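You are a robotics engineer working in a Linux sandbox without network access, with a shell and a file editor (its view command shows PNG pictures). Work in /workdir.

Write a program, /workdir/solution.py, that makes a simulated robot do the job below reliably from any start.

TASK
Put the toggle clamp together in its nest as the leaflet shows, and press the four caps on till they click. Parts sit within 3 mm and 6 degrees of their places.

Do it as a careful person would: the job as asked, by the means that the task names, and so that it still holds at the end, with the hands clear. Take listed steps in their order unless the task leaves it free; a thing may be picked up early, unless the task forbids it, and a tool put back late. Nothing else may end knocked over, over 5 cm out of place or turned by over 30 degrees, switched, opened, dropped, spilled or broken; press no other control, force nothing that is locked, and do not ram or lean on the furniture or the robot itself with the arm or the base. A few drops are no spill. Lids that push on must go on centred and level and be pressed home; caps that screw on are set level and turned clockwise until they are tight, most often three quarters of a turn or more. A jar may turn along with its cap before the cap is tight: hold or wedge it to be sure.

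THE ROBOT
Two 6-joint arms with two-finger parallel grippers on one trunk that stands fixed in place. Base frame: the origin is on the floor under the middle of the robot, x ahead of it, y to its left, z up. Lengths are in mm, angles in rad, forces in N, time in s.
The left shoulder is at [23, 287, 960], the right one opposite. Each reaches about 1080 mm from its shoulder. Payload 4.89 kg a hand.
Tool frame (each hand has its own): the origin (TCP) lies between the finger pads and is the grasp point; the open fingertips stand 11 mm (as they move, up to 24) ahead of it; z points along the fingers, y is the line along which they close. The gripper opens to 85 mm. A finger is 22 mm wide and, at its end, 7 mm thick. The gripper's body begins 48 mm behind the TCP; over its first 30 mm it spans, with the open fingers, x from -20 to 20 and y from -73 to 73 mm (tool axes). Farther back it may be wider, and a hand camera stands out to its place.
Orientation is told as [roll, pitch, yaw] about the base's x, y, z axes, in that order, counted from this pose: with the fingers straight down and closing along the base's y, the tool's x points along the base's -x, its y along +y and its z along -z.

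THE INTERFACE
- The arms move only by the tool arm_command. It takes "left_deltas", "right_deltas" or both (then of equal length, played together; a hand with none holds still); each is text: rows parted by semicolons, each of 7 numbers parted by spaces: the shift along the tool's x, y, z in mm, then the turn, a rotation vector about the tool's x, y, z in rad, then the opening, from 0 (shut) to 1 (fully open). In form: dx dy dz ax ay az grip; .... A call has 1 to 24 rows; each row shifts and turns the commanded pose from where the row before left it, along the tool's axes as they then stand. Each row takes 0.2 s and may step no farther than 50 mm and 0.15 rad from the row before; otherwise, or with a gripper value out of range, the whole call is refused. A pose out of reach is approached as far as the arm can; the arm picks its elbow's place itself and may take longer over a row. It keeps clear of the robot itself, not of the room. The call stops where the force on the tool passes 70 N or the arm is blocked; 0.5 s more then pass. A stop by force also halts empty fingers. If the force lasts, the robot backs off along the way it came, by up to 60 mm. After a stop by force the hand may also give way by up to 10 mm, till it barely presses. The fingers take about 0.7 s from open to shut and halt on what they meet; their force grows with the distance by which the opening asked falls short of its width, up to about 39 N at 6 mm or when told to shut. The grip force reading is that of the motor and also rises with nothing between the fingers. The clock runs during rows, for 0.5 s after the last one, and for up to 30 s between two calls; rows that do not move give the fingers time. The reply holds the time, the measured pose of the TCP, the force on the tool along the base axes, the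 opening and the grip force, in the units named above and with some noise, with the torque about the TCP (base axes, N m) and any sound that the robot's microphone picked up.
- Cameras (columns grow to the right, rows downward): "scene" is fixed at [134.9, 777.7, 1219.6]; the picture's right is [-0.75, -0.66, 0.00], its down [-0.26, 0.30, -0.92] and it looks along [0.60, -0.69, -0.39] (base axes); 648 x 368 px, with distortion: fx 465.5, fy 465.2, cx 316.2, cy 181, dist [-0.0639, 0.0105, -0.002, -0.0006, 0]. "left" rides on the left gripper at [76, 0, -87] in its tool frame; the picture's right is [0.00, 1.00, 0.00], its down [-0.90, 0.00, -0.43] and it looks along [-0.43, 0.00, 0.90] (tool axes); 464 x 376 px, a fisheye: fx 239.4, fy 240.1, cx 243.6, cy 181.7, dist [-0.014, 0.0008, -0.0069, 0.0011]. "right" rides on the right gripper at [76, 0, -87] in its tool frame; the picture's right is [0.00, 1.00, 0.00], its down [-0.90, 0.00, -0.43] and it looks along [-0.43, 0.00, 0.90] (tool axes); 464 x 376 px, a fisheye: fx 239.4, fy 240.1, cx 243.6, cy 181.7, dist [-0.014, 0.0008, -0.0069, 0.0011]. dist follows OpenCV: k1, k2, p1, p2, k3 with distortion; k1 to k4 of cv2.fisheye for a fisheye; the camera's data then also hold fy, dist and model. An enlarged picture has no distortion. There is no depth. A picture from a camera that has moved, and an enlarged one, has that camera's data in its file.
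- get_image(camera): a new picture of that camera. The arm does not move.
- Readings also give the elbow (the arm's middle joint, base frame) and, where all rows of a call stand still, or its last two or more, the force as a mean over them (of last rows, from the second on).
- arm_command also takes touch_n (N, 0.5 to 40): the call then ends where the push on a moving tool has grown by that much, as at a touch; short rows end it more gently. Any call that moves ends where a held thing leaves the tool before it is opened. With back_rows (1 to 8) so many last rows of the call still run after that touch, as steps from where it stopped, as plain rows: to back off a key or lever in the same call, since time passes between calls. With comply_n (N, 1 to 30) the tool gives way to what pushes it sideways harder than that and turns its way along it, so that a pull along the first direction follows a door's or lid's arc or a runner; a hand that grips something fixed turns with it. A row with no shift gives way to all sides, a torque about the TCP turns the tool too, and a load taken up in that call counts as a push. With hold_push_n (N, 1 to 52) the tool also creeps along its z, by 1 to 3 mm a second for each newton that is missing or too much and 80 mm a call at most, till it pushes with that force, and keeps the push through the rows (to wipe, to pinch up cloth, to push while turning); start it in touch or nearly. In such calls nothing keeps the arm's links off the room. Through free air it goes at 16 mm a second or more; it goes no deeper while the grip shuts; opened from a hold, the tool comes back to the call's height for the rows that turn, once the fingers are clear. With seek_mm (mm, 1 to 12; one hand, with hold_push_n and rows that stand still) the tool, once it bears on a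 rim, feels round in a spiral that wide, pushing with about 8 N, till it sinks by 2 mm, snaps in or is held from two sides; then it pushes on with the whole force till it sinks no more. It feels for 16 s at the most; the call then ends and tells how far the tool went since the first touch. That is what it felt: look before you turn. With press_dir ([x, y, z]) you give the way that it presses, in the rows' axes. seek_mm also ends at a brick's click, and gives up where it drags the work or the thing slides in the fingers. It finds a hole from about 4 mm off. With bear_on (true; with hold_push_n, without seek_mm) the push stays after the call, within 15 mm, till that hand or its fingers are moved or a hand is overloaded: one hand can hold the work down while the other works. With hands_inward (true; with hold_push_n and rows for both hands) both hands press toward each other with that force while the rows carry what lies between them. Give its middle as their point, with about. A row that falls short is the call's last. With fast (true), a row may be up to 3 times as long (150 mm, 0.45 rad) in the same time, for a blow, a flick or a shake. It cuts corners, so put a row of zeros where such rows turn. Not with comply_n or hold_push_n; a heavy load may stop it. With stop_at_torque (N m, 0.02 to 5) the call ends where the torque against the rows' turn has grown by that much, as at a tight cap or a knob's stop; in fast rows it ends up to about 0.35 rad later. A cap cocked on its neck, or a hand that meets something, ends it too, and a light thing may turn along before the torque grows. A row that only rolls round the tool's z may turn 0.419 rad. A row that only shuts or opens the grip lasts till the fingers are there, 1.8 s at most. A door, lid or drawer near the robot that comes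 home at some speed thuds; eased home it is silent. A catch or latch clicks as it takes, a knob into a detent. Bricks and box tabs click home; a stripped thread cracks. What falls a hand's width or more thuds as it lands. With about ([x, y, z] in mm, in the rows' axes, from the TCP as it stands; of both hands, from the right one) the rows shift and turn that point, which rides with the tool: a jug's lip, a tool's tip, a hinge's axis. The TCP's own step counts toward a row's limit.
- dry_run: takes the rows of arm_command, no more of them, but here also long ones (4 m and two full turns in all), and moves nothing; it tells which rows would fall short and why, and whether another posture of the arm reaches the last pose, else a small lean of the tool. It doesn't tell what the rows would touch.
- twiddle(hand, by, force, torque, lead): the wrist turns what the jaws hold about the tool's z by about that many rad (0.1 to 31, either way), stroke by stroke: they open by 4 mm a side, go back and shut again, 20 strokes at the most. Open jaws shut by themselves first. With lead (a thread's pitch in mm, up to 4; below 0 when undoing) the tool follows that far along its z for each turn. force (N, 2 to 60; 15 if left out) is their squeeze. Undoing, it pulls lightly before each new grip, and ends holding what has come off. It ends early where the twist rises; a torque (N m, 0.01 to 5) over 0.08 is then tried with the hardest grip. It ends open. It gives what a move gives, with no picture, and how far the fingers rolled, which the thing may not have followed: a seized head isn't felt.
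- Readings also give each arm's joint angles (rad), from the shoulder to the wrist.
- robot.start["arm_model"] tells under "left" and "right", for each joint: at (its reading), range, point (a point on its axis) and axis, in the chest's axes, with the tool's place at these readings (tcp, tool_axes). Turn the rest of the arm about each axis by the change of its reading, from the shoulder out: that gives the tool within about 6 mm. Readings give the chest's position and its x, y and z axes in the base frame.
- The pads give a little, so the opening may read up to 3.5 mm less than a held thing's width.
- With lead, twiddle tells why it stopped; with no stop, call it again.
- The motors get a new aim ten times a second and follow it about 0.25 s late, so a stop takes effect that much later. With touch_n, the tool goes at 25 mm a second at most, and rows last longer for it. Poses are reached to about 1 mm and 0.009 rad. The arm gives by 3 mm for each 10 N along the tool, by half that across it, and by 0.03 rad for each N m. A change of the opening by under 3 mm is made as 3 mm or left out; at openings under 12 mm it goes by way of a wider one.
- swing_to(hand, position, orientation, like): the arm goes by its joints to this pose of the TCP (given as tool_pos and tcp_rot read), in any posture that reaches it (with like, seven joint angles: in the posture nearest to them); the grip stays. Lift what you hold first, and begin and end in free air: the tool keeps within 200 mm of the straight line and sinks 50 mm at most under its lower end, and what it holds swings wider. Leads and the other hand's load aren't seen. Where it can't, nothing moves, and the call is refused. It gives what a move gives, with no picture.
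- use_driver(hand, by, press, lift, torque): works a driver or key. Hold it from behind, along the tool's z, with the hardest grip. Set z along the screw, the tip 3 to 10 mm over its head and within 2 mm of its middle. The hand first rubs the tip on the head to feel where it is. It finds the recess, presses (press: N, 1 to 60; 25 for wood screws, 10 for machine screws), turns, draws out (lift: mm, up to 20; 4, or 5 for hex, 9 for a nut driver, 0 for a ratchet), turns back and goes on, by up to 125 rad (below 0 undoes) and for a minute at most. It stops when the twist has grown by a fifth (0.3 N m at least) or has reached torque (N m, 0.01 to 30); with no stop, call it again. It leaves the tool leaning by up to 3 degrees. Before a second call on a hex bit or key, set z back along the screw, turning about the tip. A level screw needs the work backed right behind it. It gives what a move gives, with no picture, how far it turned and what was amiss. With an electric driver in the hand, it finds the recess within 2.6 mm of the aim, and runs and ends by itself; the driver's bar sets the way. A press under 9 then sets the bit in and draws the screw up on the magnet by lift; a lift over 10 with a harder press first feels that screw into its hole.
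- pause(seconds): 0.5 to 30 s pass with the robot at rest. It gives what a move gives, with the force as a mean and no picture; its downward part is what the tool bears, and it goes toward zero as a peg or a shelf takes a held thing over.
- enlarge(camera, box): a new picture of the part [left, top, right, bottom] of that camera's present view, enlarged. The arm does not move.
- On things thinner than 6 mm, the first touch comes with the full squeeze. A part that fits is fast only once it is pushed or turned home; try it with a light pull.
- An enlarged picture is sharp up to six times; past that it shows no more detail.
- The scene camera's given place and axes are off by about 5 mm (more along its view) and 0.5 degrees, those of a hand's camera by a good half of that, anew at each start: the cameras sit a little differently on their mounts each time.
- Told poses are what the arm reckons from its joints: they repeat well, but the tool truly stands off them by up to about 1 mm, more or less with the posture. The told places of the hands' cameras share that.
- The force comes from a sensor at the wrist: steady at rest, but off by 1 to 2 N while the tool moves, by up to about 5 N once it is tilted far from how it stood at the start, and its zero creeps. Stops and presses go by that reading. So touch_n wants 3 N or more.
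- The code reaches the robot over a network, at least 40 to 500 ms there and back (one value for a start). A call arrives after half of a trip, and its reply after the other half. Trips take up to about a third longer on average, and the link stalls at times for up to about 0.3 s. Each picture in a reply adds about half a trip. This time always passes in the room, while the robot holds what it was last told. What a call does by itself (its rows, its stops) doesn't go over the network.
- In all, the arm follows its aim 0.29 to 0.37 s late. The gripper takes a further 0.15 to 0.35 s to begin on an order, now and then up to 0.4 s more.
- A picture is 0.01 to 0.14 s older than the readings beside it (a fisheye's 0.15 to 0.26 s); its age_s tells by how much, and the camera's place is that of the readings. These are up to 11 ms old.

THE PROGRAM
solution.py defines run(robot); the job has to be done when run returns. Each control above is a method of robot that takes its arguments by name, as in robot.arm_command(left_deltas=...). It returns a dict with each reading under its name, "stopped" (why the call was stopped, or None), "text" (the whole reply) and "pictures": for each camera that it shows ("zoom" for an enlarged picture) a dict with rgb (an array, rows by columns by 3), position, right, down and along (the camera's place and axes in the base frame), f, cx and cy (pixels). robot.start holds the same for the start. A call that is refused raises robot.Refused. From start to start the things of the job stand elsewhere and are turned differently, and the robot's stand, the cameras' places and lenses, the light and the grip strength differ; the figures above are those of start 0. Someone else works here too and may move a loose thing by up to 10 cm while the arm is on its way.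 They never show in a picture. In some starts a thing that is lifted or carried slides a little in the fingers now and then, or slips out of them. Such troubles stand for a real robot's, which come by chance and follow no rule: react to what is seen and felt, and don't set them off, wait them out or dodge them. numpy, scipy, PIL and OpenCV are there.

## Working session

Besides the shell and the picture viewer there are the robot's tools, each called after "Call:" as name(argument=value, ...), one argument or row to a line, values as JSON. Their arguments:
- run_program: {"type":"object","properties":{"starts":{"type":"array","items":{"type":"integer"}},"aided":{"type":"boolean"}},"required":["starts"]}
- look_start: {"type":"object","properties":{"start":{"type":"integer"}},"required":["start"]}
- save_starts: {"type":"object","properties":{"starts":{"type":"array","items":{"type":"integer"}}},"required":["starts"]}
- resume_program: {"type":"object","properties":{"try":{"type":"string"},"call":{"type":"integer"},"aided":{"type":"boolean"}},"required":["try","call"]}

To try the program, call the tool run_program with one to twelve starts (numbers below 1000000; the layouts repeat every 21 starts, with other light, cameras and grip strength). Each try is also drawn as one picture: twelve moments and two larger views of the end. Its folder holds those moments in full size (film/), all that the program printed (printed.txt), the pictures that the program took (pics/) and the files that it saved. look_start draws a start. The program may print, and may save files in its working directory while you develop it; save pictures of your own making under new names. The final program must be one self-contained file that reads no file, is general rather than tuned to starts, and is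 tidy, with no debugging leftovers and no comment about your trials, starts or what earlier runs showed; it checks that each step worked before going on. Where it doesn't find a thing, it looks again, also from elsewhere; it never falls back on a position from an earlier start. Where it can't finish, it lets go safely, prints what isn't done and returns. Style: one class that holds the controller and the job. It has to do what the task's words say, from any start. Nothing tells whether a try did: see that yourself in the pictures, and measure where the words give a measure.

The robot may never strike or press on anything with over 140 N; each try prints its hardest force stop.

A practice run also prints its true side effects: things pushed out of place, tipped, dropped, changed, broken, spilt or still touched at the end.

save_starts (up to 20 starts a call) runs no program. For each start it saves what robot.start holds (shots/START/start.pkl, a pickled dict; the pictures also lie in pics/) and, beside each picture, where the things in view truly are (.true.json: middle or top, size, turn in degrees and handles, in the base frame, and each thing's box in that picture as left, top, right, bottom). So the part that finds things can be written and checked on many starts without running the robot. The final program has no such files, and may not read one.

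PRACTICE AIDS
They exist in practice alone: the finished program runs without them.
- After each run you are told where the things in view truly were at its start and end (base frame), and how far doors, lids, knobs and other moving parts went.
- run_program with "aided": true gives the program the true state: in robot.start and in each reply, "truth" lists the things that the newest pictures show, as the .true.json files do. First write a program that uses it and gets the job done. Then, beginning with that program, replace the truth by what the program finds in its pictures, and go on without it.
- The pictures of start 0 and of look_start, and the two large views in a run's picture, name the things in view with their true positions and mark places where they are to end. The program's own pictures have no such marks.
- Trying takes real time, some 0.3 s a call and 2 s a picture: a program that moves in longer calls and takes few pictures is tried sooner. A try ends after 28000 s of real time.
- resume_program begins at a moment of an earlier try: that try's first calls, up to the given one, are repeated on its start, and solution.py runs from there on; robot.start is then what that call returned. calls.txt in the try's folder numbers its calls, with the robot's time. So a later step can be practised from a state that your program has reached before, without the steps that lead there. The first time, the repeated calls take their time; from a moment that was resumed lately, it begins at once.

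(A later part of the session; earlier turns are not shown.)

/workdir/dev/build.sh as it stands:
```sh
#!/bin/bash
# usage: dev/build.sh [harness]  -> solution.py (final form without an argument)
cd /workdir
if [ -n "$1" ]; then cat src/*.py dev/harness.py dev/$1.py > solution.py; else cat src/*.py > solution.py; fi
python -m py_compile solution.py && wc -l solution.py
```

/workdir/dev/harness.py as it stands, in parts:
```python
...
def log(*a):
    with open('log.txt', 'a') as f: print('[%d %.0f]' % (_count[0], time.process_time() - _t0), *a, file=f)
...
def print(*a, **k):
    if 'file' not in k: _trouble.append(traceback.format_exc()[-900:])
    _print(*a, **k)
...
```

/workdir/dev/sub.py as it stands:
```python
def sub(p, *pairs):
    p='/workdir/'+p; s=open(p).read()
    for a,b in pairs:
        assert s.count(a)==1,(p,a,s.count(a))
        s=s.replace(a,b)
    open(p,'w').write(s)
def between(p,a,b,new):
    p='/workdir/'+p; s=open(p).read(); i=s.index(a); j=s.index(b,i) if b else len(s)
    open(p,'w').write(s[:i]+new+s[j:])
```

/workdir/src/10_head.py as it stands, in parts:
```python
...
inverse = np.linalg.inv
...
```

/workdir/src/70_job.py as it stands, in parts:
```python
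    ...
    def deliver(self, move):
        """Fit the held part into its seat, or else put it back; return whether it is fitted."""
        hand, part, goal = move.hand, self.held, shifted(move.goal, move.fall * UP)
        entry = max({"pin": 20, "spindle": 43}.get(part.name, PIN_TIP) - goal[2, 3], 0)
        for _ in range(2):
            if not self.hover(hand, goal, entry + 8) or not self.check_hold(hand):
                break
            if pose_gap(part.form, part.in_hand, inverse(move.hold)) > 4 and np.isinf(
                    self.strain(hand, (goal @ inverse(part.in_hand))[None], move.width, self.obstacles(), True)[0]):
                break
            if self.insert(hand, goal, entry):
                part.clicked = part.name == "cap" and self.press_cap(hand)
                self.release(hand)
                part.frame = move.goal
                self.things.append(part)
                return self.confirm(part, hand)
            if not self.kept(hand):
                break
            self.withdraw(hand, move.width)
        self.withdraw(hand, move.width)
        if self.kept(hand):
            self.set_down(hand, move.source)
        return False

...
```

```bash
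cd /workdir; python - <<'EOF'
import glob,re
for f in sorted(glob.glob('runs/01[1-9]_start*/log.txt')):
    L=[re.sub(r'^\[\d+ \d+\] ','',l) for l in open(f).read().split('\n')]
    on=False; out=[]
    for l in L:
        if l.startswith('STEP'):
            on=l.startswith('STEP link')
            if on: out.append('||')
        if not on: continue
        if l.startswith('MOVE'): out.append('z'+l.split('from')[1].split(']')[0].split()[-1]+l.split('tilts')[1])
        if l.startswith('reached'): out.append('r'+l.split()[-1][:-1])
        if l.startswith(('inserted','INSERT')): out.append(l[0]+l.split(']')[0].split()[-1])
        if l.startswith('set down'): out.append('DOWN')
        if l.startswith(('seated','NOT')): out.append(l[0]+l.split(']')[0].split()[-1])
    print(f.split('/')[1][4:], ' '.join(out)[:230])
EOF
```

```text
start21 || z12. [5, 5] r-2.9 i0. s0.5 || z13. [2, 0] r-2.1 i0.9 s-0.2
start22 
start23 || z11. [5, 5] r-3.4 i-0.2 s-0.5 || z10. [4, 5] r-4.9 DOWN z13. [2, 0] r-2.4 i0.3 s-0.7
start24 
start25 
start27 || z12. [1, 0] r-3.4 i0.3 s-0.2 || z12. [1, 0] r-2.7 i0.4 s-0.1
start28 
start35 
start36 
start37 || z11. [0, 0] r-3.7 i-0. s-0.2 || z12. [0, 0] r-3.5 i0.2 s-0.2
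start38 
start39 || z12. [1, 0] r-3.6 i0.5 s-0.5 || z12. [5, 5] r-2.2 i0.4 s-0.2
start43 || z12. [1, 0] r-2.7 i0.4 s-1.1 || z11. [1, 0] r-3.5 z11. [0, 0] r i0.7 s0.1
start45 || z11. [5, 5] r i1.7 s-0.1
start46 || z12. [10, 10] r-4.5 i0.5 s-0.5 || z11. [10, 10] r-2.6 i0.3 s-0.3
start49 || z12. [0, 0] r-2.3 i-0.1 s-0.3 || z12. [1, 0] r-3.1 i-0.1 s0.3
start50 || z12. [1, 0] r-3.7 i1.2 s-0.3 || z12. [1, 0] r i1.2 s0.4
start51 || z12. [10, 10] r-4. i1.2 s-1.1 || z12. [10, 10] r-4.8 DOWN z13. [10, 10] r-0.9 i-0.1 s-1.
start56 || z12. [1, 0] r-2.4 i-0.3 s-0.5 || z12. [1, 0] r i0.4 s-0.1
start57 
start66 || z12. [1, 0] r-2.8 i0.1 s-0.2 || z11. [2, 0] r-3.3 i1. s0.3
start73 || z12. [0, 0] r-1.9 i-0.2 s-0.5 || z11. [1, 0] r-3.2 i1. s-0.4
start74 || z12. [1, 0] r-3.5 i0.5 s0.1 || z11. [25, 25] r-3.3 i0.4 s-0.6
start75 || z12. [6, 5] r-4.3 DOWN z13. [1, 0] r-4.2 DOWN z17. [20, 20] r-3.6 i1.6 s-0.4 || z11. [2, 0] r-3.5 i1.3 s-0.4
start76 || z12. [5, 5] r-2.5 i0.7 s-0.1 || z12. [4, 5] r-3.3 i0.6 s0.4
start78 || z11. [1, 0] r-3.5 i1.3 s-0.9 || z12. [1, 0] r-3.4 i0.6 s0.3
start79 || z12. [1, 0] r-2.2 i1. s-0.3 || z11. [2, 0] r-2.9 i1. s-0.2
start80 || z12. [1, 0] r-2.9 i1.3 s0.2 || z12. [3, 0] r-3.4 i1. s0.2
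start82 || z12. [1, 0] r-2.7 i-0.2 s-0.6 || z11. [1, 0] r-1.6 i-0.7 s0.1
start83 || z12. [1, 0] r-3.7 i0.7 s-0.6
```

```bash
cd /workdir; python - <<'EOF'
exec(open('dev/sub.py').read())
sub('src/70_job.py',('inverse(move.hold)) > 4 and','inverse(move.hold)) > 5.5 and'))
EOF
dev/build.sh full; cat src/20_vision.py
```

```text
1791 solution.py


def on_level(view, pixels, z):
    """The points at the height z that an enlarged picture shows at pixels."""
    pixels = np.asarray(pixels, float)
    rays = np.c_[(pixels - (view.cx, view.cy)) / (view.fx, view.fy), np.ones(len(pixels))] @ view.camera[:3, :3].T
    return view.camera[:3, 3] + rays * (z - view.camera[2, 3]) / np.minimum(rays[:, 2:], -0.05)


def plan_view(view, centre, half, step):
    """The picture as laid on the level of centre (rows along y, columns along x), and where it shows that level."""
    x, y = np.meshgrid(*(np.arange(-round(h / step), round(h / step) + 1) * step for h in np.broadcast_to(half, 2)))
    points = np.stack([x, y, 0 * x], -1) + centre
    pixels_per_step = step * view.fx / length(centre - view.camera[:3, 3])
    image = cv2.GaussianBlur(view.smooth, (0, 0), 0.4 * pixels_per_step) if pixels_per_step > 1.5 else view.smooth
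    return sample(image, project(view, points)), visible(view, points.reshape(-1, 3)).reshape(x.shape)


def tints(view, colours):
    """How much redder, bluer and brighter colours are than the bench top in the same camera."""
    red, green, blue = np.moveaxis(np.log(colours + 4) - view.bench_colour, -1, 0)
    return red - green, blue - green, (red + green + blue) / 3


def likeness(view, colours, material):
    """How much colours look like a material, from 0 to 1. Metal may glare and lose its colour."""
    warm, cool, bright = tints(view, colours)
    grey = ramp(cool - warm, 0.04, 0.14) * ramp(cool - warm, 0.64, 0.52)
    return {
        "bench": lambda: ramp(np.hypot(warm, cool), 0.16, 0.08) * ramp(np.abs(bright), 0.45, 0.3),
        "blue": lambda: ramp(cool - warm, 0.45, 0.62) * ramp(cool, 0.15, 0.3),
        "wood": lambda: ramp(cool, -0.04, -0.11) * ramp(cool, -0.45, -0.35) * ramp(np.abs(warm), 0.2, 0.12),
        "brass": lambda: np.maximum(ramp(cool, -0.26, -0.38) * ramp(warm, 0.22, 0.12),
                                    ramp(warm, -0.05, -0.12) * ramp(cool, 0.1, -0.02) * ramp(bright, -0.3, 0)),
        "bronze": lambda: np.maximum(ramp(warm, 0.04, 0.14) * ramp(warm, 0.7, 0.55), 0.6 * ramp(bright, 0.3, 0.5)),
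        "red": lambda: ramp(warm, 0.25, 0.5),
        "dark": lambda: np.maximum(grey * ramp(bright, 0.2, 0), ramp(bright, -0.45, -0.75) * ramp(warm, 0.1, 0.03)),
        "steel": lambda: grey * ramp(bright, -0.2, 0.15) * ramp(cool, -0.03, 0.04),
    }[material]()


def woodiness(view, points):
    """How many more of the points a view shows as wood than as bench top."""
    pixels = project(view, points)
    colours = sample(view.smooth, pixels[None])[0]
    return (likeness(view, colours, "wood") - likeness(view, colours, "bench"))[in_picture(view, pixels)].sum()


def silhouette(view, points, shrink):
    """The pixels that points of a skin cover in a picture shrunk to about a pixel a millimetre."""
    height, width = np.round(np.multiply(view.rgb.shape[:2], shrink)).astype(int)
    columns, rows = np.round((project(view, points) + 0.5) * shrink - 0.5).astype(int).T
    inside = (columns >= 0) & (columns < width) & (rows >= 0) & (rows < height)
    mask = np.zeros((height, width), np.uint8)
    mask[rows[inside], columns[inside]] = 1
    return cv2.morphologyEx(mask, cv2.MORPH_CLOSE, disc(2))


def standing_out(features, surface):
    """Where a surface's pixels differ in colour from what lies around them, shadows and stains aside."""
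    if surface.sum() < 50:
        return np.zeros_like(surface)
    around = typical = np.median(features[surface], 0)
    for limit in (0.17, 0.11, 0.085):
        off = features - around
        odd = length(off[..., :2], axis=2) * (1 + np.abs(off[..., 2])) + 0.25 * np.maximum(off[..., 2] - 0.15, 0) > limit
        plain = np.float32(surface & ~odd)[..., None]
        sums = cv2.blur(np.dstack([features * plain, plain]), (45, 45)) + 0.02 * np.r_[typical, 1]
        around = sums[..., :3] / sums[..., 3:]
    return odd & surface


def edge_matches(view, points, ways, reach):
    """For points on a shape's edges: the picture's best edge within reach (px), its normal and its strength."""
    pixels = project(view, points)
    along = unit(project(view, points + 0.1 * ways) - pixels)
    normal = along[:, ::-1] * (-1, 1)
    steps = np.arange(-np.ceil(reach) - 1.5, np.ceil(reach) + 1.6, 0.5)
    across = pixels[:, None] + steps[:, None] * normal[:, None]
    profile = np.mean([sample(view.smooth, across + k * along[:, None]) for k in (-1.5, 0, 1.5)], 0)
    slope, steps = length(profile[:, 4:] - profile[:, :-4], axis=2), steps[2:-2]
    peaks = (slope[:, 1:-1] >= slope[:, :-2]) & (slope[:, 1:-1] >= slope[:, 2:])
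    merit = peaks * np.sqrt(slope[:, 1:-1]) * np.exp(-0.8 * (steps[1:-1] / reach) ** 2)
    best, rows = merit.argmax(1) + 1, np.arange(len(points))
    before, peak, after = (slope[rows, best + k] for k in (-1, 0, 1))
    offset = steps[best] + 0.25 * np.clip((before - after) / np.minimum(before - 2 * peak + after, -1e-6), -2, 2)
    contrast = peak / (profile[rows, best + 2].mean(1) + 20)
    return pixels + offset[:, None] * normal, normal, ramp(contrast, 0.03, 0.14) * peaks.any(1)


def unhidden(view, points, things):
    """Which of the points a view shows, with these things in the way."""
    seen = visible(view, points)
    for thing in things:
        if seen.any():
            seen[seen] = ~hidden_by(thing.form, thing.frame, points[seen], view.camera[:3, 3])
    return seen


def seen_outline(view, thing, others=()):
    points, ways = outline_from(thing.form, carry(inverse(thing.frame), view.camera[:3, 3]))
    points, ways = carry(thing.frame, points), ways @ thing.frame[:3, :3].T
    seen = unhidden(view, points, [thing, *others])
    seen &= np.abs((unit(points - view.camera[:3, 3]) * ways).sum(1)) < 0.97
    return points[seen], ways[seen]


def middle_of(thing):
    return carry(thing.frame, thing.form.middle)


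def pixels_per_mm(view, point):
    return view.fx / length(point - view.camera[:3, 3])


def fit(thing, views, spread, reaches, others=(), axes=np.eye(3), camera_spread=None):
    """Move a thing till its edges lie on those in the views, looking for them within the reaches (mm) in turn.

    spread tells how far it may be off along and about the axes. With camera_spread the views' common camera is
    moved as well.
    """
    spread = np.r_[spread, np.full(6, 1e-6) if camera_spread is None else camera_spread]
    start, centre, cameras = thing.frame, middle_of(thing), [view.camera for view in views]
    change = np.zeros(12)
    for reach in reaches:
        rows, misses, weights = [], [], []
        for view in views:
            points, ways = seen_outline(view, thing, others)
            if len(points) < 5:
                continue
            scale = pixels_per_mm(view, centre)
            reach_px = max(1.5, reach * scale)
            found, normal, strength = edge_matches(view, points, ways, reach_px)
            pixels = project(view, points)
            pull = np.stack([((project(view, points + 0.1 * e) - pixels) * normal).sum(1) for e in np.eye(3)], 1) * 10
            eye, lens = view.camera[:3, 3], view.camera[:3, :3]
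            rows.append(np.c_[pull @ axes, np.cross(points - centre, pull) @ axes,
                              -pull @ lens, -np.cross(points - eye, pull) @ lens] / (0.45 * reach_px))
            misses.append(((found - pixels) * normal).sum(1) / (0.45 * reach_px))
            weights.append(strength)
        if not rows:
            break
        rows, misses, weights, step = np.vstack(rows) * spread, np.hstack(misses), np.hstack(weights), np.zeros(12)
        for _ in range(5):
            weighted = rows.T * 0.3 * weights / (1 + (misses - rows @ step) ** 2) ** 1.5
            step = np.linalg.solve(weighted @ rows + np.eye(12), weighted @ misses - change / spread)
        change += step * spread
        thing.frame = pose(centre + axes @ change[:3], turn(*axes @ change[3:6])) @ pose(-centre) @ start
        if camera_spread is not None:
            for view, camera in zip(views, cameras):
                view.camera = camera @ pose(change[6:9], turn(*change[9:]))


def agreement(view, thing, others=()):
    """How well a view bears out a thing: the shares of its edges and of its colours that are found."""
    points, ways = seen_outline(view, thing, others)
    if len(points) < 10:
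        return 0.0, 0.0
    reach = max(1.5, 0.7 * pixels_per_mm(view, middle_of(thing)))
    found, _, strength = edge_matches(view, points, ways, reach)
    edges = np.mean(strength * (length(found - project(view, points), axis=1) <= reach))
    colours = []
    for solid in thing.form.solids:
        points = carry(thing.frame, solid.skin[::len(thing.form.skin) // 400 | 1])
        points = points[unhidden(view, points, [thing, *others])]
        if len(points):
            colours.append(likeness(view, sample(view.smooth, project(view, points)[None])[0], solid.colour))
    return edges, np.hstack(colours).mean() if colours else 0.0


def match(thing, views, near, far, others=(), axes=np.eye(3)):
    """Fit a thing that is most likely within the spread near of its pose, else within far.

    Return the share of its edges that the views then bear out.
    """
    start, centre = thing.frame, middle_of(thing)
    jolts = np.random.default_rng(0).normal(size=(24, 6)) * far * 0.7
    best = (-1.0, start)
    for spread, widest, jolt in [(near, 2, np.zeros(6)), *((far, widest, np.zeros(6)) for widest in (3, 6, 10)),
                                 *((far, 4, jolt) for jolt in jolts)]:
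        thing.frame = pose(centre + axes @ jolt[:3], turn(*axes @ jolt[3:])) @ pose(-centre) @ start
        fit(thing, views, spread, np.geomspace(widest, 0.45, 4 + widest // 2), others, axes)
        edges, colours = np.mean([agreement(view, thing, others) for view in views], 0)
        if edges > best[0] + 0.04 and (colours > 0.2 or spread is near):
            best = (edges, thing.frame)
        if best[0] > 0.86:
            break
    share, thing.frame = best
    return share


def search(view, form, postures, centre, reach, step):
    """Slide a shape, in each of its postures, over a view around centre; return (merit, pose), the best first."""
    eye, size = view.camera[:3, 3], int(1.25 * form.radius / step) + 5
    image, seen = plan_view(view, centre, np.round(np.divide(reach, step) + size) * step, step)
    dx, dy = (cv2.Sobel(image, cv2.CV_32F, *order) / (4 * (image.mean(2, keepdims=True) + 20)) for order in ((1, 0), (0, 1)))
    edge_maps = []
    for angle in circle(8)[:4]:
        across, along = (length(dx * np.cos(a) + dy * np.sin(a), axis=2) for a in (angle + np.pi / 2, angle))
        edge_maps.append(cv2.GaussianBlur(np.float32(ramp(across - along, 0.03, 0.25) * seen), (0, 0), 0.8))
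    materials = {solid.colour for solid in form.solids}
    colour_maps = {m: np.float32(np.where(seen, likeness(view, image, m), 0.3)) for m in materials}
    skins = [(solid.colour, thinned(solid.skin, 0.7 * step)) for solid in form.solids]

    def cells(points):
        level = eye + (points - eye) * (centre[2] - eye[2]) / (points[:, 2:] - eye[2])
        return (level - centre)[:, :2] / step + size

    def stamp(spots):
        columns, rows = np.clip(np.round(spots).astype(int), 0, 2 * size).T
        return np.bincount(rows * (2 * size + 1) + columns, minlength=(2 * size + 1) ** 2).reshape(2 * size + 1, -1)

    def slide(picture, template):
        return cv2.matchTemplate(picture, np.float32(template), cv2.TM_CCORR)

    results = []
    for posture in postures:
        frame = shifted(posture, (centre - carry(posture, form.middle)) * (1, 1, 0))
        points, ways = outline_from(form, carry(inverse(frame), eye))
        points, ways = carry(frame, points), ways @ frame[:3, :3].T
        shown = ~hidden_by(form, frame, points, eye)
        spots = cells(points[shown])
        heading = cells(points[shown] + ways[shown]) - spots
        bins = np.round(np.arctan2(heading[:, 1], heading[:, 0]) / (np.pi / 4)).astype(int) % 4
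        merit = sum(slide(edge_maps[k], stamp(spots[bins == k])) for k in range(4)) / len(spots)
        areas = {m: sum(stamp(cells(carry(frame, skin))) for colour, skin in skins if colour == m) > 0 for m in materials}
        whole = np.any(list(areas.values()), 0)
        halo = cv2.dilate(np.uint8(whole), np.ones((7, 7), np.uint8)) > cv2.dilate(np.uint8(whole), np.ones((3, 3), np.uint8))
        for m, area in areas.items():
            merit += slide(colour_maps[m], area / whole.sum() - 0.5 * halo / halo.sum() * area.sum() / whole.sum())
        best = np.unravel_index(merit.argmax(), merit.shape)
        results.append((merit[best], shifted(frame, np.r_[(best - (np.array(merit.shape) - 1) / 2)[::-1] * step, 0])))
    return sorted(results, key=lambda result: -result[0])


def fit_camera(nest, views):
    """Fit the nest to views of one hand camera along with that camera's seat, which is returned as a correction."""
    marks = at_height(np.array([*SOCKETS.values(), (97, 66), (49, 5)]), 20)
    cameras, sightings, yaws = [view.camera for view in views], [], np.arange(-0.06, 0.07, 0.02)
    for view in views:
        nest.frame = search(view, nest.form, [pose(rotation=turn(z=a)) for a in yaws], nest.form.middle * (1, 1, 0), 30, 1)[0][1]
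        fit(nest, [view], (2, 2, 5, 0.004, 0.004, 0.02), (2.5, 2, 1.5, 1, 0.7))
        sightings.append(project(view, carry(nest.frame, marks)))
        yaws = angles(nest.frame[:3, :3])[2:]

    def misses(x):
        nest.frame = pose(x[:3], turn(z=x[3] / 400))
        for view, camera in zip(views, cameras):
            view.camera = camera @ pose(x[4:7], turn(*x[7:] / 400))
        return np.r_[np.ravel([project(view, carry(nest.frame, marks)) for view in views]) - np.ravel(sightings), 0.2 * x[4:]]
    misses(least_squares(misses, np.zeros(10), loss="soft_l1").x)
    fit(nest, views, (3, 3, 3, 1e-4, 1e-4, 0.02), (1.2, 1, 0.7, 0.5, 0.5), camera_spread=CAMERA_SPREAD)
    return inverse(cameras[0]) @ views[0].camera


# ---------------------------------------------------------------- arms

def turns(angle, axis):
    return Rotation.from_rotvec(np.outer(angle, np.eye(3)[axis])).as_matrix()


def joints_for(hand, tools):
    """Azimuth, shoulder, elbow, pitch, bank and roll for poses in the base frame, and which are in easy reach."""
    wrist = tools[:, :3, 3] - WRIST_TO_TCP * tools[:, :3, 2] - ARM_BASE[hand]
    radius = np.sqrt(np.maximum(wrist[:, 0] ** 2 + wrist[:, 1] ** 2 - WRIST_OFFSET[hand] ** 2, 1))
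    azimuth = np.arctan2(wrist[:, 1], wrist[:, 0]) - np.arctan2(WRIST_OFFSET[hand], radius)
    rest = turns(-azimuth, 2) @ tools[:, :3, :3] @ FINGERS_DOWN
    pitch, bank = np.arctan2(-rest[:, 0, 2], rest[:, 2, 2]), np.arcsin(np.clip(-rest[:, 1, 2], -1, 1))
    roll = np.arctan2(rest[:, 1, 0], rest[:, 1, 1])
    out, up = radius - WRIST_LINK * np.cos(pitch), wrist[:, 2] - WRIST_LINK * np.sin(pitch)
    elbow = np.arccos(np.clip((out ** 2 + up ** 2 - UPPER_ARM ** 2 - FOREARM ** 2) / (2 * UPPER_ARM * FOREARM), -1, 1))
    shoulder = np.arctan2(out, up) - np.arctan2(FOREARM * np.sin(elbow), UPPER_ARM + FOREARM * np.cos(elbow))
    easy = (elbow > 0.28) & (elbow < 2.5) & (shoulder > -0.5) & (np.abs(roll) < 2.97) & (np.abs(bank) < 1.15)
    return np.c_[azimuth, shoulder, elbow, pitch, bank, roll], easy & (pitch > -0.8)


def arm_at(hand, joints):
    """The tool's poses and the centres of balls that enclose the arm, in the base frame."""
    azimuth, shoulder, elbow, pitch, bank, roll = joints.T
    heading = turns(azimuth, 2)
    out, side = heading[:, :, 0], heading[:, :, 1] * WRIST_OFFSET[hand]

    def link(size, from_vertical):
        return size * (np.sin(from_vertical)[:, None] * out + np.cos(from_vertical)[:, None] * UP)
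    knee = ARM_BASE[hand] + link(UPPER_ARM, shoulder)
    knuckle = knee + link(FOREARM, shoulder + elbow)
    wrist = knuckle + side + link(WRIST_LINK, np.pi / 2 - pitch)
    tools = np.tile(np.eye(4), (len(joints), 1, 1))
    tools[:, :3, :3] = heading @ turns(-pitch, 1) @ turns(bank, 0) @ turns(roll, 2) @ FINGERS_DOWN
    tools[:, :3, 3] = wrist + WRIST_TO_TCP * tools[:, :3, 2]
    return tools, np.stack([knee, (knee + knuckle) / 2, knuckle, knuckle + side, wrist, wrist + 60 * tools[:, :3, 2]], 1)
```

Call:
run_program(
  starts=[84,85,86,87,88,89,90,91,102,104],
)

```text
start 84: the program ran to its end; ended at 1313 s after 469 calls; force stops 0; side effects: none; picture: runs/014_start84/film.png
truly, at the start (base frame, mm): pivot pin middle [855.0, -235.0, 766.0], turned -61.0 degrees; pivot pin middle [980.0, -284.0, 758.0], turned -113.0 degrees; pivot pin middle [818.0, -292.0, 766.0], turned -51.0 degrees; pivot pin middle [628.0, -10.0, 758.0], turned 136.0 degrees; lower base cheek middle [765.0, 451.0, 742.0], turned 77.0 degrees; toggle link middle [894.0, -340.0, 760.0], turned -91.0 degrees; bronze bush middle [612.0, -211.0, 746.0], turned 164.0 degrees; upper base cheek middle [915.0, 306.0, 773.0], turned -86.0 degrees; toggle link middle [893.0, -392.0, 760.0], turned -91.0 degrees; bronze bush middle [816.0, -354.0, 754.0], turned -177.0 degrees; clamp arm middle [685.0, 431.0, 746.0], turned 7.0 degrees; clamp handle middle [658.0, -457.0, 749.0], turned -110.0 degrees; clamp spindle middle [658.0, 247.0, 748.0], turned 17.0 degrees; push cap middle [693.0, -327.0, 746.0], turned 83.0 degrees; push cap middle [607.0, -55.0, 746.0], turned 178.0 degrees; push cap middle [629.0, -250.0, 746.0], turned -113.0 degrees
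truly, at the end (base frame, mm): pivot pin middle [821.0, 21.0, 779.0], turned -46.0 degrees; pivot pin middle [856.0, 20.0, 779.0], turned -31.0 degrees; pivot pin middle [788.0, 20.0, 779.0], turned 137.0 degrees; lower base cheek middle [819.0, -5.0, 762.0], turned -90.0 degrees; toggle link middle [839.0, 21.0, 770.0], turned -91.0 degrees; bronze bush middle [788.0, 20.0, 778.0], turned -169.0 degrees; upper base cheek middle [820.0, -5.0, 794.0], turned -90.0 degrees; toggle link middle [839.0, 20.0, 786.0], turned -91.0 degrees; bronze bush middle [855.0, -30.0, 778.0], turned -146.0 degrees; clamp arm middle [856.0, -46.0, 778.0], turned -89.0 degrees; clamp handle middle [807.0, 82.0, 778.0], turned -91.0 degrees; clamp spindle middle [827.0, -110.0, 778.0], turned -90.0 degrees; push cap middle [854.0, -30.0, 795.0], turned 95.0 degrees; push cap middle [788.0, 20.0, 795.0], turned -163.0 degrees; push cap middle [856.0, 20.0, 795.0], turned -90.0 degrees; push cap middle [821.0, 21.0, 795.0], turned -135.0 degrees
The clamp is assembled and its four caps have clicked.

start 85: the program ran to its end; ended at 1032 s after 426 calls; force stops 0; side effects: none; picture: runs/014_start85/film.png
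truly, at the start (base frame, mm): pivot pin middle [606.0, -95.0, 758.0], turned -101.0 degrees; pivot pin middle [627.0, -168.0, 758.0], turned 123.0 degrees; pivot pin middle [826.0, -80.0, 766.0], turned -98.0 degrees; pivot pin middle [843.0, -212.0, 766.0], turned 140.0 degrees; lower base cheek middle [909.0, 394.0, 757.0], turned 140.0 degrees; toggle link middle [881.0, -316.0, 760.0], turned -95.0 degrees; bronze bush middle [601.0, -52.0, 746.0], turned 27.0 degrees; upper base cheek middle [864.0, 254.0, 773.0], turned -97.0 degrees; toggle link middle [877.0, -368.0, 760.0], turned -95.0 degrees; bronze bush middle [826.0, -8.0, 754.0], turned -129.0 degrees; clamp arm middle [680.0, 119.0, 746.0], turned 94.0 degrees; clamp handle middle [689.0, -289.0, 749.0], turned -90.0 degrees; clamp spindle middle [705.0, 321.0, 748.0], turned -25.0 degrees; push cap middle [964.0, -32.0, 746.0], turned -5.0 degrees; push cap middle [699.0, -30.0, 746.0], turned -177.0 degrees; push cap middle [1003.0, -245.0, 746.0], turned -151.0 degrees
truly, at the end (base frame, mm): pivot pin middle [821.0, 21.0, 779.0], turned -102.0 degrees; pivot pin middle [854.0, -30.0, 779.0], turned 123.0 degrees; pivot pin middle [788.0, 20.0, 779.0], turned -89.0 degrees; pivot pin middle [856.0, 20.0, 779.0], turned 166.0 degrees; lower base cheek middle [819.0, -5.0, 762.0], turned -90.0 degrees; toggle link middle [839.0, 21.0, 770.0], turned -92.0 degrees; bronze bush middle [855.0, -30.0, 778.0], turned 23.0 degrees; upper base cheek middle [819.0, -5.0, 794.0], turned -90.0 degrees; toggle link middle [839.0, 21.0, 786.0], turned -91.0 degrees; clamp arm middle [855.0, -46.0, 778.0], turned -90.0 degrees; clamp handle middle [805.0, 82.0, 778.0], turned -90.0 degrees; clamp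 spindle middle [826.0, -109.0, 778.0], turned -90.0 degrees; push cap middle [821.0, 21.0, 795.0], turned 26.0 degrees; push cap middle [788.0, 20.0, 795.0], turned -165.0 degrees; push cap middle [856.0, 20.0, 795.0], turned -159.0 degrees; push cap middle [854.0, -30.0, 795.0], turned -97.0 degrees
The clamp is assembled and its four caps have clicked.

start 86: the program ran to its end; ended at 981 s after 400 calls; force stops 0; side effects: none; picture: runs/014_start86/film.png
truly, at the start (base frame, mm): pivot pin middle [932.0, -46.0, 758.0], turned -173.0 degrees; pivot pin middle [821.0, -440.0, 758.0], turned 91.0 degrees; pivot pin middle [660.0, -406.0, 758.0], turned -35.0 degrees; pivot pin middle [925.0, -103.0, 758.0], turned -76.0 degrees; lower base cheek middle [774.0, 300.0, 742.0], turned 4.0 degrees; toggle link middle [893.0, -328.0, 760.0], turned -90.0 degrees; bronze bush middle [743.0, -218.0, 747.0], turned 89.0 degrees; upper base cheek middle [890.0, 281.0, 773.0], turned -88.0 degrees; toggle link middle [893.0, -380.0, 760.0], turned -90.0 degrees; bronze bush middle [842.0, -170.0, 746.0], turned -70.0 degrees; clamp arm middle [610.0, 295.0, 746.0], turned 106.0 degrees; clamp handle middle [662.0, -19.0, 749.0], turned -158.0 degrees; clamp spindle middle [688.0, 359.0, 748.0], turned -6.0 degrees; push cap middle [659.0, -140.0, 746.0], turned 128.0 degrees; push cap middle [993.0, -283.0, 746.0], turned -101.0 degrees; push cap middle [701.0, -121.0, 746.0], turned 75.0 degrees
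truly, at the end (base frame, mm): pivot pin middle [788.0, 20.0, 779.0], turned -168.0 degrees; pivot pin middle [854.0, -30.0, 779.0], turned 142.0 degrees; pivot pin middle [856.0, 20.0, 779.0], turned -6.0 degrees; pivot pin middle [821.0, 21.0, 779.0], turned -80.0 degrees; lower base cheek middle [819.0, -5.0, 762.0], turned -90.0 degrees; toggle link middle [838.0, 20.0, 770.0], turned -91.0 degrees; bronze bush middle [855.0, -30.0, 778.0], turned 23.0 degrees; upper base cheek middle [819.0, -5.0, 794.0], turned -90.0 degrees; toggle link middle [838.0, 20.0, 786.0], turned -91.0 degrees; bronze bush middle [788.0, 20.0, 778.0], turned -54.0 degrees; clamp arm middle [855.0, -47.0, 778.0], turned -90.0 degrees; clamp handle middle [805.0, 81.0, 778.0], turned -90.0 degrees; clamp spindle middle [826.0, -110.0, 778.0], turned -90.0 degrees; push cap middle [821.0, 21.0, 795.0], turned 135.0 degrees; push cap middle [854.0, -30.0, 795.0], turned -89.0 degrees; push cap middle [788.0, 20.0, 795.0], turned 100.0 degrees
The clamp is assembled and its four caps have clicked.

start 87: the program ran to its end; ended at 1085 s after 447 calls; force stops 0; side effects: none; picture: runs/014_start87/film.png
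truly, at the start (base frame, mm): pivot pin middle [850.0, -187.0, 758.0], turned -163.0 degrees; pivot pin middle [849.0, -93.0, 766.0], turned 26.0 degrees; pivot pin middle [865.0, -270.0, 766.0], turned -156.0 degrees; pivot pin middle [611.0, -387.0, 758.0], turned 79.0 degrees; lower base cheek middle [811.0, 437.0, 756.0], turned 152.0 degrees; toggle link middle [891.0, -340.0, 760.0], turned -90.0 degrees; bronze bush middle [799.0, 7.0, 754.0], turned 92.0 degrees; upper base cheek middle [763.0, 309.0, 773.0], turned -93.0 degrees; toggle link middle [891.0, -392.0, 760.0], turned -90.0 degrees; bronze bush middle [716.0, -211.0, 746.0], turned 111.0 degrees; clamp arm middle [608.0, 239.0, 746.0], turned -71.0 degrees; clamp handle middle [644.0, 40.0, 749.0], turned -44.0 degrees; clamp spindle middle [677.0, 308.0, 748.0], turned 2.0 degrees; push cap middle [807.0, -76.0, 754.0], turned 140.0 degrees; push cap middle [656.0, -316.0, 746.0], turned -82.0 degrees; push cap middle [610.0, -444.0, 746.0], turned 172.0 degrees
truly, at the end (base frame, mm): pivot pin middle [821.0, 21.0, 779.0], turned -146.0 degrees; pivot pin middle [788.0, 20.0, 779.0], turned -13.0 degrees; pivot pin middle [856.0, 20.0, 779.0], turned -136.0 degrees; pivot pin middle [854.0, -30.0, 779.0], turned 101.0 degrees; lower base cheek middle [819.0, -5.0, 762.0], turned -90.0 degrees; toggle link middle [839.0, 20.0, 770.0], turned -92.0 degrees; upper base cheek middle [819.0, -5.0, 794.0], turned -90.0 degrees; toggle link middle [839.0, 20.0, 786.0], turned -91.0 degrees; bronze bush middle [854.0, -30.0, 778.0], turned 117.0 degrees; clamp arm middle [854.0, -47.0, 778.0], turned -91.0 degrees; clamp handle middle [805.0, 81.0, 778.0], turned -90.0 degrees; clamp spindle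 middle [825.0, -110.0, 778.0], turned -90.0 degrees; push cap middle [788.0, 20.0, 795.0], turned 176.0 degrees; push cap middle [821.0, 21.0, 795.0], turned -54.0 degrees; push cap middle [854.0, -30.0, 795.0], turned -106.0 degrees; push cap middle [856.0, 20.0, 795.0], turned 54.0 degrees
The clamp is assembled and its four caps have clicked.

start 88: the program ran to its end; ended at 1035 s after 423 calls; force stops 0; side effects: none; picture: runs/014_start88/film.png
truly, at the start (base frame, mm): pivot pin middle [854.0, -64.0, 766.0], turned -157.0 degrees; pivot pin middle [732.0, -61.0, 758.0], turned -157.0 degrees; pivot pin middle [1046.0, -437.0, 758.0], turned -10.0 degrees; pivot pin middle [864.0, -373.0, 766.0], turned 12.0 degrees; lower base cheek middle [827.0, 490.0, 758.0], turned 83.0 degrees; toggle link middle [943.0, -328.0, 760.0], turned -90.0 degrees; upper base cheek middle [916.0, 328.0, 773.0], turned -79.0 degrees; toggle link middle [943.0, -380.0, 760.0], turned -90.0 degrees; bronze bush middle [742.0, -117.0, 746.0], turned -82.0 degrees; clamp arm middle [742.0, 91.0, 746.0], turned 76.0 degrees; clamp handle middle [752.0, -323.0, 749.0], turned -94.0 degrees; clamp spindle middle [782.0, 246.0, 748.0], turned 17.0 degrees; push cap middle [962.0, -18.0, 746.0], turned 87.0 degrees; push cap middle [976.0, -449.0, 746.0], turned 27.0 degrees; push cap middle [713.0, -167.0, 746.0], turned 56.0 degrees; push cap middle [707.0, -110.0, 746.0], turned -30.0 degrees
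truly, at the end (base frame, mm): pivot pin middle [907.0, 20.0, 779.0], turned 34.0 degrees; lower base cheek middle [869.0, -5.0, 762.0], turned -90.0 degrees; upper base cheek middle [869.0, -5.0, 794.0], turned -90.0 degrees; toggle link middle [889.0, 20.0, 786.0], turned -91.0 degrees; bronze bush middle [904.0, -30.0, 778.0], turned -79.0 degrees; clamp arm middle [904.0, -46.0, 778.0], turned -91.0 degrees; clamp handle middle [857.0, 82.0, 778.0], turned -93.0 degrees; clamp spindle middle [873.0, -110.0, 778.0], turned -90.0 degrees; push cap middle [838.0, 20.0, 795.0], turned 102.0 degrees; push cap middle [904.0, -30.0, 795.0], turned 102.0 degrees; push cap middle [907.0, 20.0, 795.0], turned 54.0 degrees; push cap middle [871.0, 21.0, 795.0], turned -9.0 degrees
The clamp is assembled and its four caps have clicked.

start 89: the program ran to its end; ended at 996 s after 398 calls; force stops 0; side effects: none; picture: runs/014_start89/film.png
truly, at the start (base frame, mm): pivot pin middle [508.0, -718.0, 758.0], turned -140.0 degrees; pivot pin middle [458.0, -582.0, 758.0], turned -117.0 degrees; pivot pin middle [237.0, -868.0, 758.0], turned -135.0 degrees; pivot pin middle [455.0, -427.0, 758.0], turned 20.0 degrees; lower base cheek middle [631.0, -371.0, 742.0], turned -176.0 degrees; toggle link middle [407.0, -830.0, 760.0], turned -128.0 degrees; bronze bush middle [562.0, -431.0, 746.0], turned -88.0 degrees; upper base cheek middle [854.0, -407.0, 773.0], turned -137.0 degrees; toggle link middle [375.0, -871.0, 760.0], turned -128.0 degrees; bronze bush middle [597.0, -535.0, 754.0], turned 10.0 degrees; clamp arm middle [904.0, -151.0, 746.0], turned 160.0 degrees; clamp handle middle [315.0, -588.0, 749.0], turned -151.0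 degrees; clamp spindle middle [840.0, -256.0, 748.0], turned -39.0 degrees; push cap middle [510.0, -436.0, 746.0], turned -87.0 degrees; push cap middle [475.0, -491.0, 746.0], turned -165.0 degrees; push cap middle [491.0, -667.0, 746.0], turned -86.0 degrees
truly, at the end (base frame, mm): pivot pin middle [655.0, -556.0, 779.0], turned -120.0 degrees; pivot pin middle [607.0, -507.0, 779.0], turned -102.0 degrees; pivot pin middle [631.0, -530.0, 779.0], turned 12.0 degrees; lower base cheek middle [611.0, -547.0, 762.0], turned -135.0 degrees; toggle link middle [643.0, -543.0, 770.0], turned -136.0 degrees; bronze bush middle [608.0, -508.0, 778.0], turned -99.0 degrees; upper base cheek middle [611.0, -547.0, 794.0], turned -135.0 degrees; toggle link middle [643.0, -543.0, 786.0], turned -137.0 degrees; bronze bush middle [618.0, -590.0, 778.0], turned -52.0 degrees; clamp arm middle [607.0, -602.0, 778.0], turned -135.0 degrees; clamp handle middle [663.0, -476.0, 778.0], turned -135.0 degrees; clamp spindle middle [541.0, -627.0, 778.0], turned -135.0 degrees; push cap middle [607.0, -507.0, 795.0], turned -104.0 degrees; push cap middle [631.0, -530.0, 795.0], turned -160.0 degrees; push cap middle [619.0, -589.0, 795.0], turned -70.0 degrees; push cap middle [655.0, -556.0, 795.0], turned 138.0 degrees
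The clamp is assembled and its four caps have clicked.

start 90: the program ran to its end; ended at 1087 s after 416 calls; force stops 0; side effects: none; picture: runs/014_start90/film.png
truly, at the start (base frame, mm): pivot pin middle [684.0, -123.0, 758.0], turned -92.0 degrees; pivot pin middle [820.0, -174.0, 766.0], turned 57.0 degrees; pivot pin middle [604.0, -344.0, 758.0], turned -2.0 degrees; pivot pin middle [977.0, -560.0, 758.0], turned 40.0 degrees; lower base cheek middle [969.0, 325.0, 743.0], turned -147.0 degrees; toggle link middle [893.0, -428.0, 760.0], turned -90.0 degrees; bronze bush middle [979.0, -97.0, 746.0], turned 19.0 degrees; upper base cheek middle [897.0, 193.0, 773.0], turned -81.0 degrees; toggle link middle [893.0, -480.0, 760.0], turned -90.0 degrees; bronze bush middle [926.0, -195.0, 746.0], turned 47.0 degrees; clamp arm middle [757.0, 199.0, 746.0], turned 116.0 degrees; clamp handle middle [692.0, -366.0, 749.0], turned -76.0 degrees; clamp spindle middle [659.0, 167.0, 748.0], turned -17.0 degrees; push cap middle [671.0, -200.0, 746.0], turned 82.0 degrees; push cap middle [604.0, -124.0, 746.0], turned -140.0 degrees; push cap middle [884.0, -536.0, 746.0], turned -4.0 degrees
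truly, at the end (base frame, mm): pivot pin middle [821.0, -79.0, 779.0], turned -97.0 degrees; pivot pin middle [788.0, -80.0, 779.0], turned 56.0 degrees; pivot pin middle [856.0, -80.0, 779.0], turned 19.0 degrees; pivot pin middle [854.0, -130.0, 779.0], turned 90.0 degrees; lower base cheek middle [819.0, -105.0, 762.0], turned -90.0 degrees; toggle link middle [838.0, -79.0, 770.0], turned -91.0 degrees; upper base cheek middle [819.0, -105.0, 794.0], turned -90.0 degrees; toggle link middle [838.0, -80.0, 786.0], turned -90.0 degrees; clamp arm middle [855.0, -146.0, 778.0], turned -89.0 degrees; clamp handle middle [805.0, -19.0, 778.0], turned -90.0 degrees; clamp spindle middle [826.0, -209.0, 778.0], turned -90.0 degrees; push cap middle [788.0, -80.0, 795.0], turned 77.0 degrees; push cap middle [821.0, -79.0, 795.0], turned -143.0 degrees; push cap middle [854.0, -130.0, 795.0], turned 37.0 degrees; push cap middle [856.0, -80.0, 795.0], turned 45.0 degrees
The clamp is assembled and its four caps have clicked.

start 91: the program ran to its end; ended at 961 s after 418 calls; force stops 0; side effects: none; picture: runs/014_start91/film.png
truly, at the start (base frame, mm): pivot pin middle [677.0, -220.0, 758.0], turned 47.0 degrees; pivot pin middle [603.0, -28.0, 758.0], turned -28.0 degrees; pivot pin middle [708.0, -136.0, 758.0], turned 172.0 degrees; pivot pin middle [878.0, -323.0, 766.0], turned -165.0 degrees; lower base cheek middle [881.0, 404.0, 759.0], turned 129.0 degrees; toggle link middle [899.0, -360.0, 760.0], turned -87.0 degrees; bronze bush middle [806.0, -12.0, 754.0], turned 76.0 degrees; upper base cheek middle [893.0, 260.0, 773.0], turned -81.0 degrees; toggle link middle [902.0, -412.0, 760.0], turned -87.0 degrees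; bronze bush middle [684.0, -1.0, 746.0], turned 125.0 degrees; clamp arm middle [751.0, 255.0, 746.0], turned 90.0 degrees; clamp handle middle [665.0, -391.0, 749.0], turned 83.0 degrees; clamp spindle middle [676.0, 149.0, 748.0], turned 24.0 degrees; push cap middle [1001.0, -411.0, 746.0], turned 122.0 degrees; push cap middle [670.0, -36.0, 746.0], turned -165.0 degrees; push cap middle [947.0, -127.0, 746.0], turned 180.0 degrees
truly, at the end (base frame, mm): pivot pin middle [856.0, -30.0, 779.0], turned 54.0 degrees; pivot pin middle [821.0, -29.0, 779.0], turned -32.0 degrees; pivot pin middle [788.0, -30.0, 779.0], turned 177.0 degrees; pivot pin middle [854.0, -80.0, 779.0], turned -149.0 degrees; lower base cheek middle [819.0, -55.0, 762.0], turned -90.0 degrees; toggle link middle [839.0, -29.0, 770.0], turned -92.0 degrees; bronze bush middle [854.0, -80.0, 778.0], turned 131.0 degrees; upper base cheek middle [819.0, -55.0, 794.0], turned -90.0 degrees; toggle link middle [839.0, -29.0, 786.0], turned -92.0 degrees; bronze bush middle [788.0, -29.0, 778.0], turned 123.0 degrees; clamp arm middle [854.0, -96.0, 778.0], turned -91.0 degrees; clamp handle middle [805.0, 32.0, 778.0], turned -90.0 degrees; clamp spindle middle [823.0, -160.0, 778.0], turned -90.0 degrees; push cap middle [856.0, -30.0, 795.0], turned 143.0 degrees; push cap middle [788.0, -30.0, 795.0], turned 177.0 degrees; push cap middle [821.0, -29.0, 795.0], turned 178.0 degrees
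The clamp is assembled and its four caps have clicked.

start 102: the program ran to its end; ended at 6570 s after 1755 calls; force stops 0; side effects: none; picture: runs/014_start102/film.png
truly, at the start (base frame, mm): pivot pin middle [614.0, -405.0, 758.0], turned -151.0 degrees; pivot pin middle [881.0, -179.0, 758.0], turned 137.0 degrees; pivot pin middle [838.0, 76.0, 766.0], turned 110.0 degrees; pivot pin middle [948.0, -105.0, 758.0], turned 96.0 degrees; lower base cheek middle [816.0, 492.0, 758.0], turned -161.0 degrees; toggle link middle [913.0, -367.0, 760.0], turned -98.0 degrees; bronze bush middle [686.0, -158.0, 746.0], turned -67.0 degrees; upper base cheek middle [867.0, 315.0, 773.0], turned -83.0 degrees; toggle link middle [905.0, -418.0, 760.0], turned -98.0 degrees; bronze bush middle [713.0, -219.0, 746.0], turned -86.0 degrees; clamp arm middle [656.0, 115.0, 746.0], turned -155.0 degrees; clamp handle middle [662.0, -331.0, 749.0], turned -165.0 degrees; clamp spindle middle [642.0, 335.0, 748.0], turned 8.0 degrees; push cap middle [644.0, -151.0, 746.0], turned 1.0 degrees; push cap middle [696.0, 20.0, 746.0], turned -175.0 degrees; push cap middle [917.0, -296.0, 754.0], turned -103.0 degrees
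truly, at the end (base frame, mm): 
Trouble: the cap could not be fitted.
Trouble: the cap could not be fitted.
Trouble: the cap could not be fitted.
Not done: fit the cap, fit the cap, fit the spindle.

start 104: the program did not end by itself; ended at 17957 s after 3450 calls; force stops 0; side effects: none; picture: runs/014_start104/film.png
truly, at the start (base frame, mm): pivot pin middle [788.0, -418.0, 766.0], turned -56.0 degrees; pivot pin middle [893.0, -325.0, 766.0], turned -34.0 degrees; pivot pin middle [890.0, -250.0, 758.0], turned 178.0 degrees; pivot pin middle [830.0, -246.0, 758.0], turned -111.0 degrees; lower base cheek middle [909.0, 376.0, 758.0], turned -100.0 degrees; toggle link middle [902.0, -418.0, 760.0], turned -91.0 degrees; bronze bush middle [839.0, -419.0, 754.0], turned 165.0 degrees; upper base cheek middle [888.0, 257.0, 773.0], turned -100.0 degrees; toggle link middle [900.0, -470.0, 760.0], turned -91.0 degrees; clamp arm middle [680.0, 84.0, 746.0], turned 48.0 degrees; clamp handle middle [705.0, -298.0, 749.0], turned 98.0 degrees; clamp spindle middle [774.0, 226.0, 748.0], turned 10.0 degrees; push cap middle [612.0, -301.0, 746.0], turned 174.0 degrees; push cap middle [903.0, -193.0, 748.0], turned 74.0 degrees; push cap middle [647.0, -51.0, 746.0], turned 79.0 degrees; push cap middle [793.0, -493.0, 754.0], turned -54.0 degrees
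truly, at the end (base frame, mm): pivot pin middle [854.0, -83.0, 780.0], turned 4.0 degrees; pivot pin middle [871.0, -62.0, 753.0], turned 19.0 degrees; pivot pin middle [853.0, -14.0, 756.0], turned 87.0 degrees; pivot pin middle [683.0, -13.0, 745.0], turned 99.0 degrees; lower base cheek middle [814.0, -65.0, 766.0], turned -75.0 degrees; toggle link middle [847.0, 4.0, 758.0], turned -3.0 degrees; bronze bush middle [830.0, -51.0, 754.0], turned 128.0 degrees; upper base cheek middle [823.0, -117.0, 788.0], turned -33.0 degrees; toggle link middle [756.0, -12.0, 753.0], turned -53.0 degrees; bronze bush middle [854.0, -83.0, 779.0], turned -118.0 degrees; clamp arm middle [861.0, -98.0, 777.0], turned -65.0 degrees; clamp handle middle [665.0, -139.0, 749.0], turned -91.0 degrees; clamp spindle middle [831.0, -164.0, 775.0], turned -94.0 degrees; push cap middle [718.0, 101.0, 748.0], turned -134.0 degrees; push cap middle [732.0, -24.0, 747.0], turned -147.0 degrees; push cap middle [788.0, -132.0, 773.0], turned 116.0 degrees
Trouble: the lower cheek could not be fitted.
```

```bash
cd /workdir; for s in 84 85 86 87 88 89 90 91; do echo == $s; grep -E "FAILED|UNCLEAR|NOT SEATED|NO CLICK|LOST|LOOK FOR|passed|blocked|left the|TROUBLE|CRASH" runs/014_start$s/log.txt | cut -c1-170; done; echo; grep -nE "STEP|FAILED|UNCLEAR|NOT SEATED|NO CLICK|LOST|LOOK FOR|passed|blocked|left the|TROUBLE|CRASH" runs/014_start102/log.txt | cut -c1-150 | head -50
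```

```text
== 84
[59 77] LOOK FOR {'spindle': -1}
[261 133]    REPLY {} | stopped in row 9 (right hand): the held thing left the tool; the commanded pose is now the measured one
[261 133] LOST handle [ 137. -133.  108.] 0.0
[261 133] PICK FAILED 0.0
== 85
[59 86] LOOK FOR {'lower cheek': 1, 'upper cheek': -1}
== 86
== 87
[327 143] PINPOINT FAILED [ 0.  -0.  -0.2] [ 0.  0. -0.] 0.51 z -7.5
[327 143] REACH FAILED [-0.5  0.4 11.1]
[328 143] PICK FAILED 21.9
== 88
== 89
[228 116] PINPOINT FAILED [-0.   0.   0.5] [ 0.  0. -0.] 0.48 z -7.4
[228 116] REACH FAILED [ 0.3 -0.4  7.9]
[229 116] PICK FAILED 29.7
== 90
== 91

6:[59 82] STEP pin [ 0.  0. 13.]
14:[77 84] STEP pin [-1. 33. 13.]
22:[96 89] STEP pin [ 0. 68. 13.]
31:[114 91] STEP pin [50. 66. 13.]
39:[132 93] STEP lower cheek [ 0.  0. 20.]
47:[156 102] STEP link [-1. 33. 20.]
56:[176 104] STEP bush [ 0.  0. 24.]
64:[196 108] STEP bush [50. 66. 24.]
72:[215 111] STEP handle [ 0.  0. 24.]
82:[235 113] STEP arm [ 0. 68. 24.]
92:[255 115] STEP link [-1. 33. 36.]
94:[260 118] PINPOINT FAILED [ 0.  -0.   0.9] [ 0.1 -0.1  0. ] 0.7 z 10.5
95:[260 118] REACH FAILED [-0.6  0.7  9.2]
96:[261 118] PICK FAILED 25.3
100:[270 120]    REPLY {} | stopped in row 8 (right hand): the held thing left the tool; the commanded pose is now the measured one
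101:[270 120] LOST link [437. 110. 109.] 0.0
102:[270 120] PICK FAILED 0.0
109:[282 123] PICK FAILED 24.9
119:[301 126] STEP upper cheek [ 0.  0. 36.]
127:[325 136] STEP cap [ 0.  0. 40.]
137:[345 139] STEP cap [-1. 33. 40.]
139:[351 142] PINPOINT FAILED [ 0.1 -0.   0.2] [ 0. -0. -0.] 0.5 z -7.7
140:[351 142] REACH FAILED [-0.3 -0.4  9.9]
141:[352 142] PICK FAILED 22.0
154:[376 158] STEP cap [ 0. 68. 40.]
162:[393 171] INSERT FAILED [ 1.4 -1.5 10.2] [2.3, 0.0, 6.0]
166:[400 171] INSERT FAILED [ 1.   2.1 10.4] [-1.9, 2.4, 7.4]
176:[422 185] INSERT FAILED [ 1.5  3.8 11. ] [-2.5, 1.8, 7.0]
180:[429 185] INSERT FAILED [ 2.6  0.8 11.1] [0.0, 2.9, 6.8]
190:[451 199] INSERT FAILED [ 0.5 -2.3 10.5] [1.9, 0.5, 7.0]
194:[458 199] INSERT FAILED [ 1.2 -1.3 10.6] [2.1, 0.1, 8.0]
204:[480 212] INSERT FAILED [1.6 2.7 9.8] [-1.7, 1.8, 8.8]
208:[487 212] INSERT FAILED [ 2.4  1.6 10.1] [0.7, 3.7, 8.4]
218:[509 227] INSERT FAILED [ 0.1  2.7 10.4] [-0.9, 1.7, 7.1]
222:[516 228] INSERT FAILED [ 1.1  1.5 10.8] [-1.4, 1.6, 7.8]
232:[538 245] INSERT FAILED [ 1.9 -0.3 10.5] [1.5, 0.0, 7.2]
236:[545 245] INSERT FAILED [ 1.6 -2.1 10.3] [3.8, -0.2, 8.2]
246:[567 262] INSERT FAILED [ 1.2 -1.2 10.9] [1.9, -0.5, 6.0]
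250:[574 262] INSERT FAILED [ 1.8  1.  11. ] [0.4, 2.5, 7.8]
260:[596 287] INSERT FAILED [ 0.6 -1.3 10.6] [2.0, -0.1, 6.9]
264:[603 287] INSERT FAILED [ 1.2 -1.9 10.6] [3.3, -0.1, 8.5]
274:[625 319] INSERT FAILED [ 2.2  0.8 10.1] [-0.7, 3.6, 7.2]
278:[632 319] INSERT FAILED [ 1.3 -1.8  9.8] [1.6, 0.2, 7.7]
288:[654 353] INSERT FAILED [ 1.7 -1.1 10.5] [2.9, 0.6, 8.2]
292:[661 353] INSERT FAILED [ 1.4  2.8 10.4] [-2.0, 2.8, 8.0]
302:[683 387] INSERT FAILED [ 1.3  3.  10.8] [-1.7, 3.0, 7.2]
306:[690 387] INSERT FAILED [ 1.4 -1.5 10.9] [3.4, 0.1, 8.3]
316:[714 423] INSERT FAILED [ 0.3 -1.3 11.4] [1.3, -2.1, 7.2]
320:[721 423] INSERT FAILED [ 0.4 -1.  11.4] [1.5, -1.7, 7.6]
330:[745 458] INSERT FAILED [ 2.9  1.5 10.6] [0.1, 4.1, 7.4]
```

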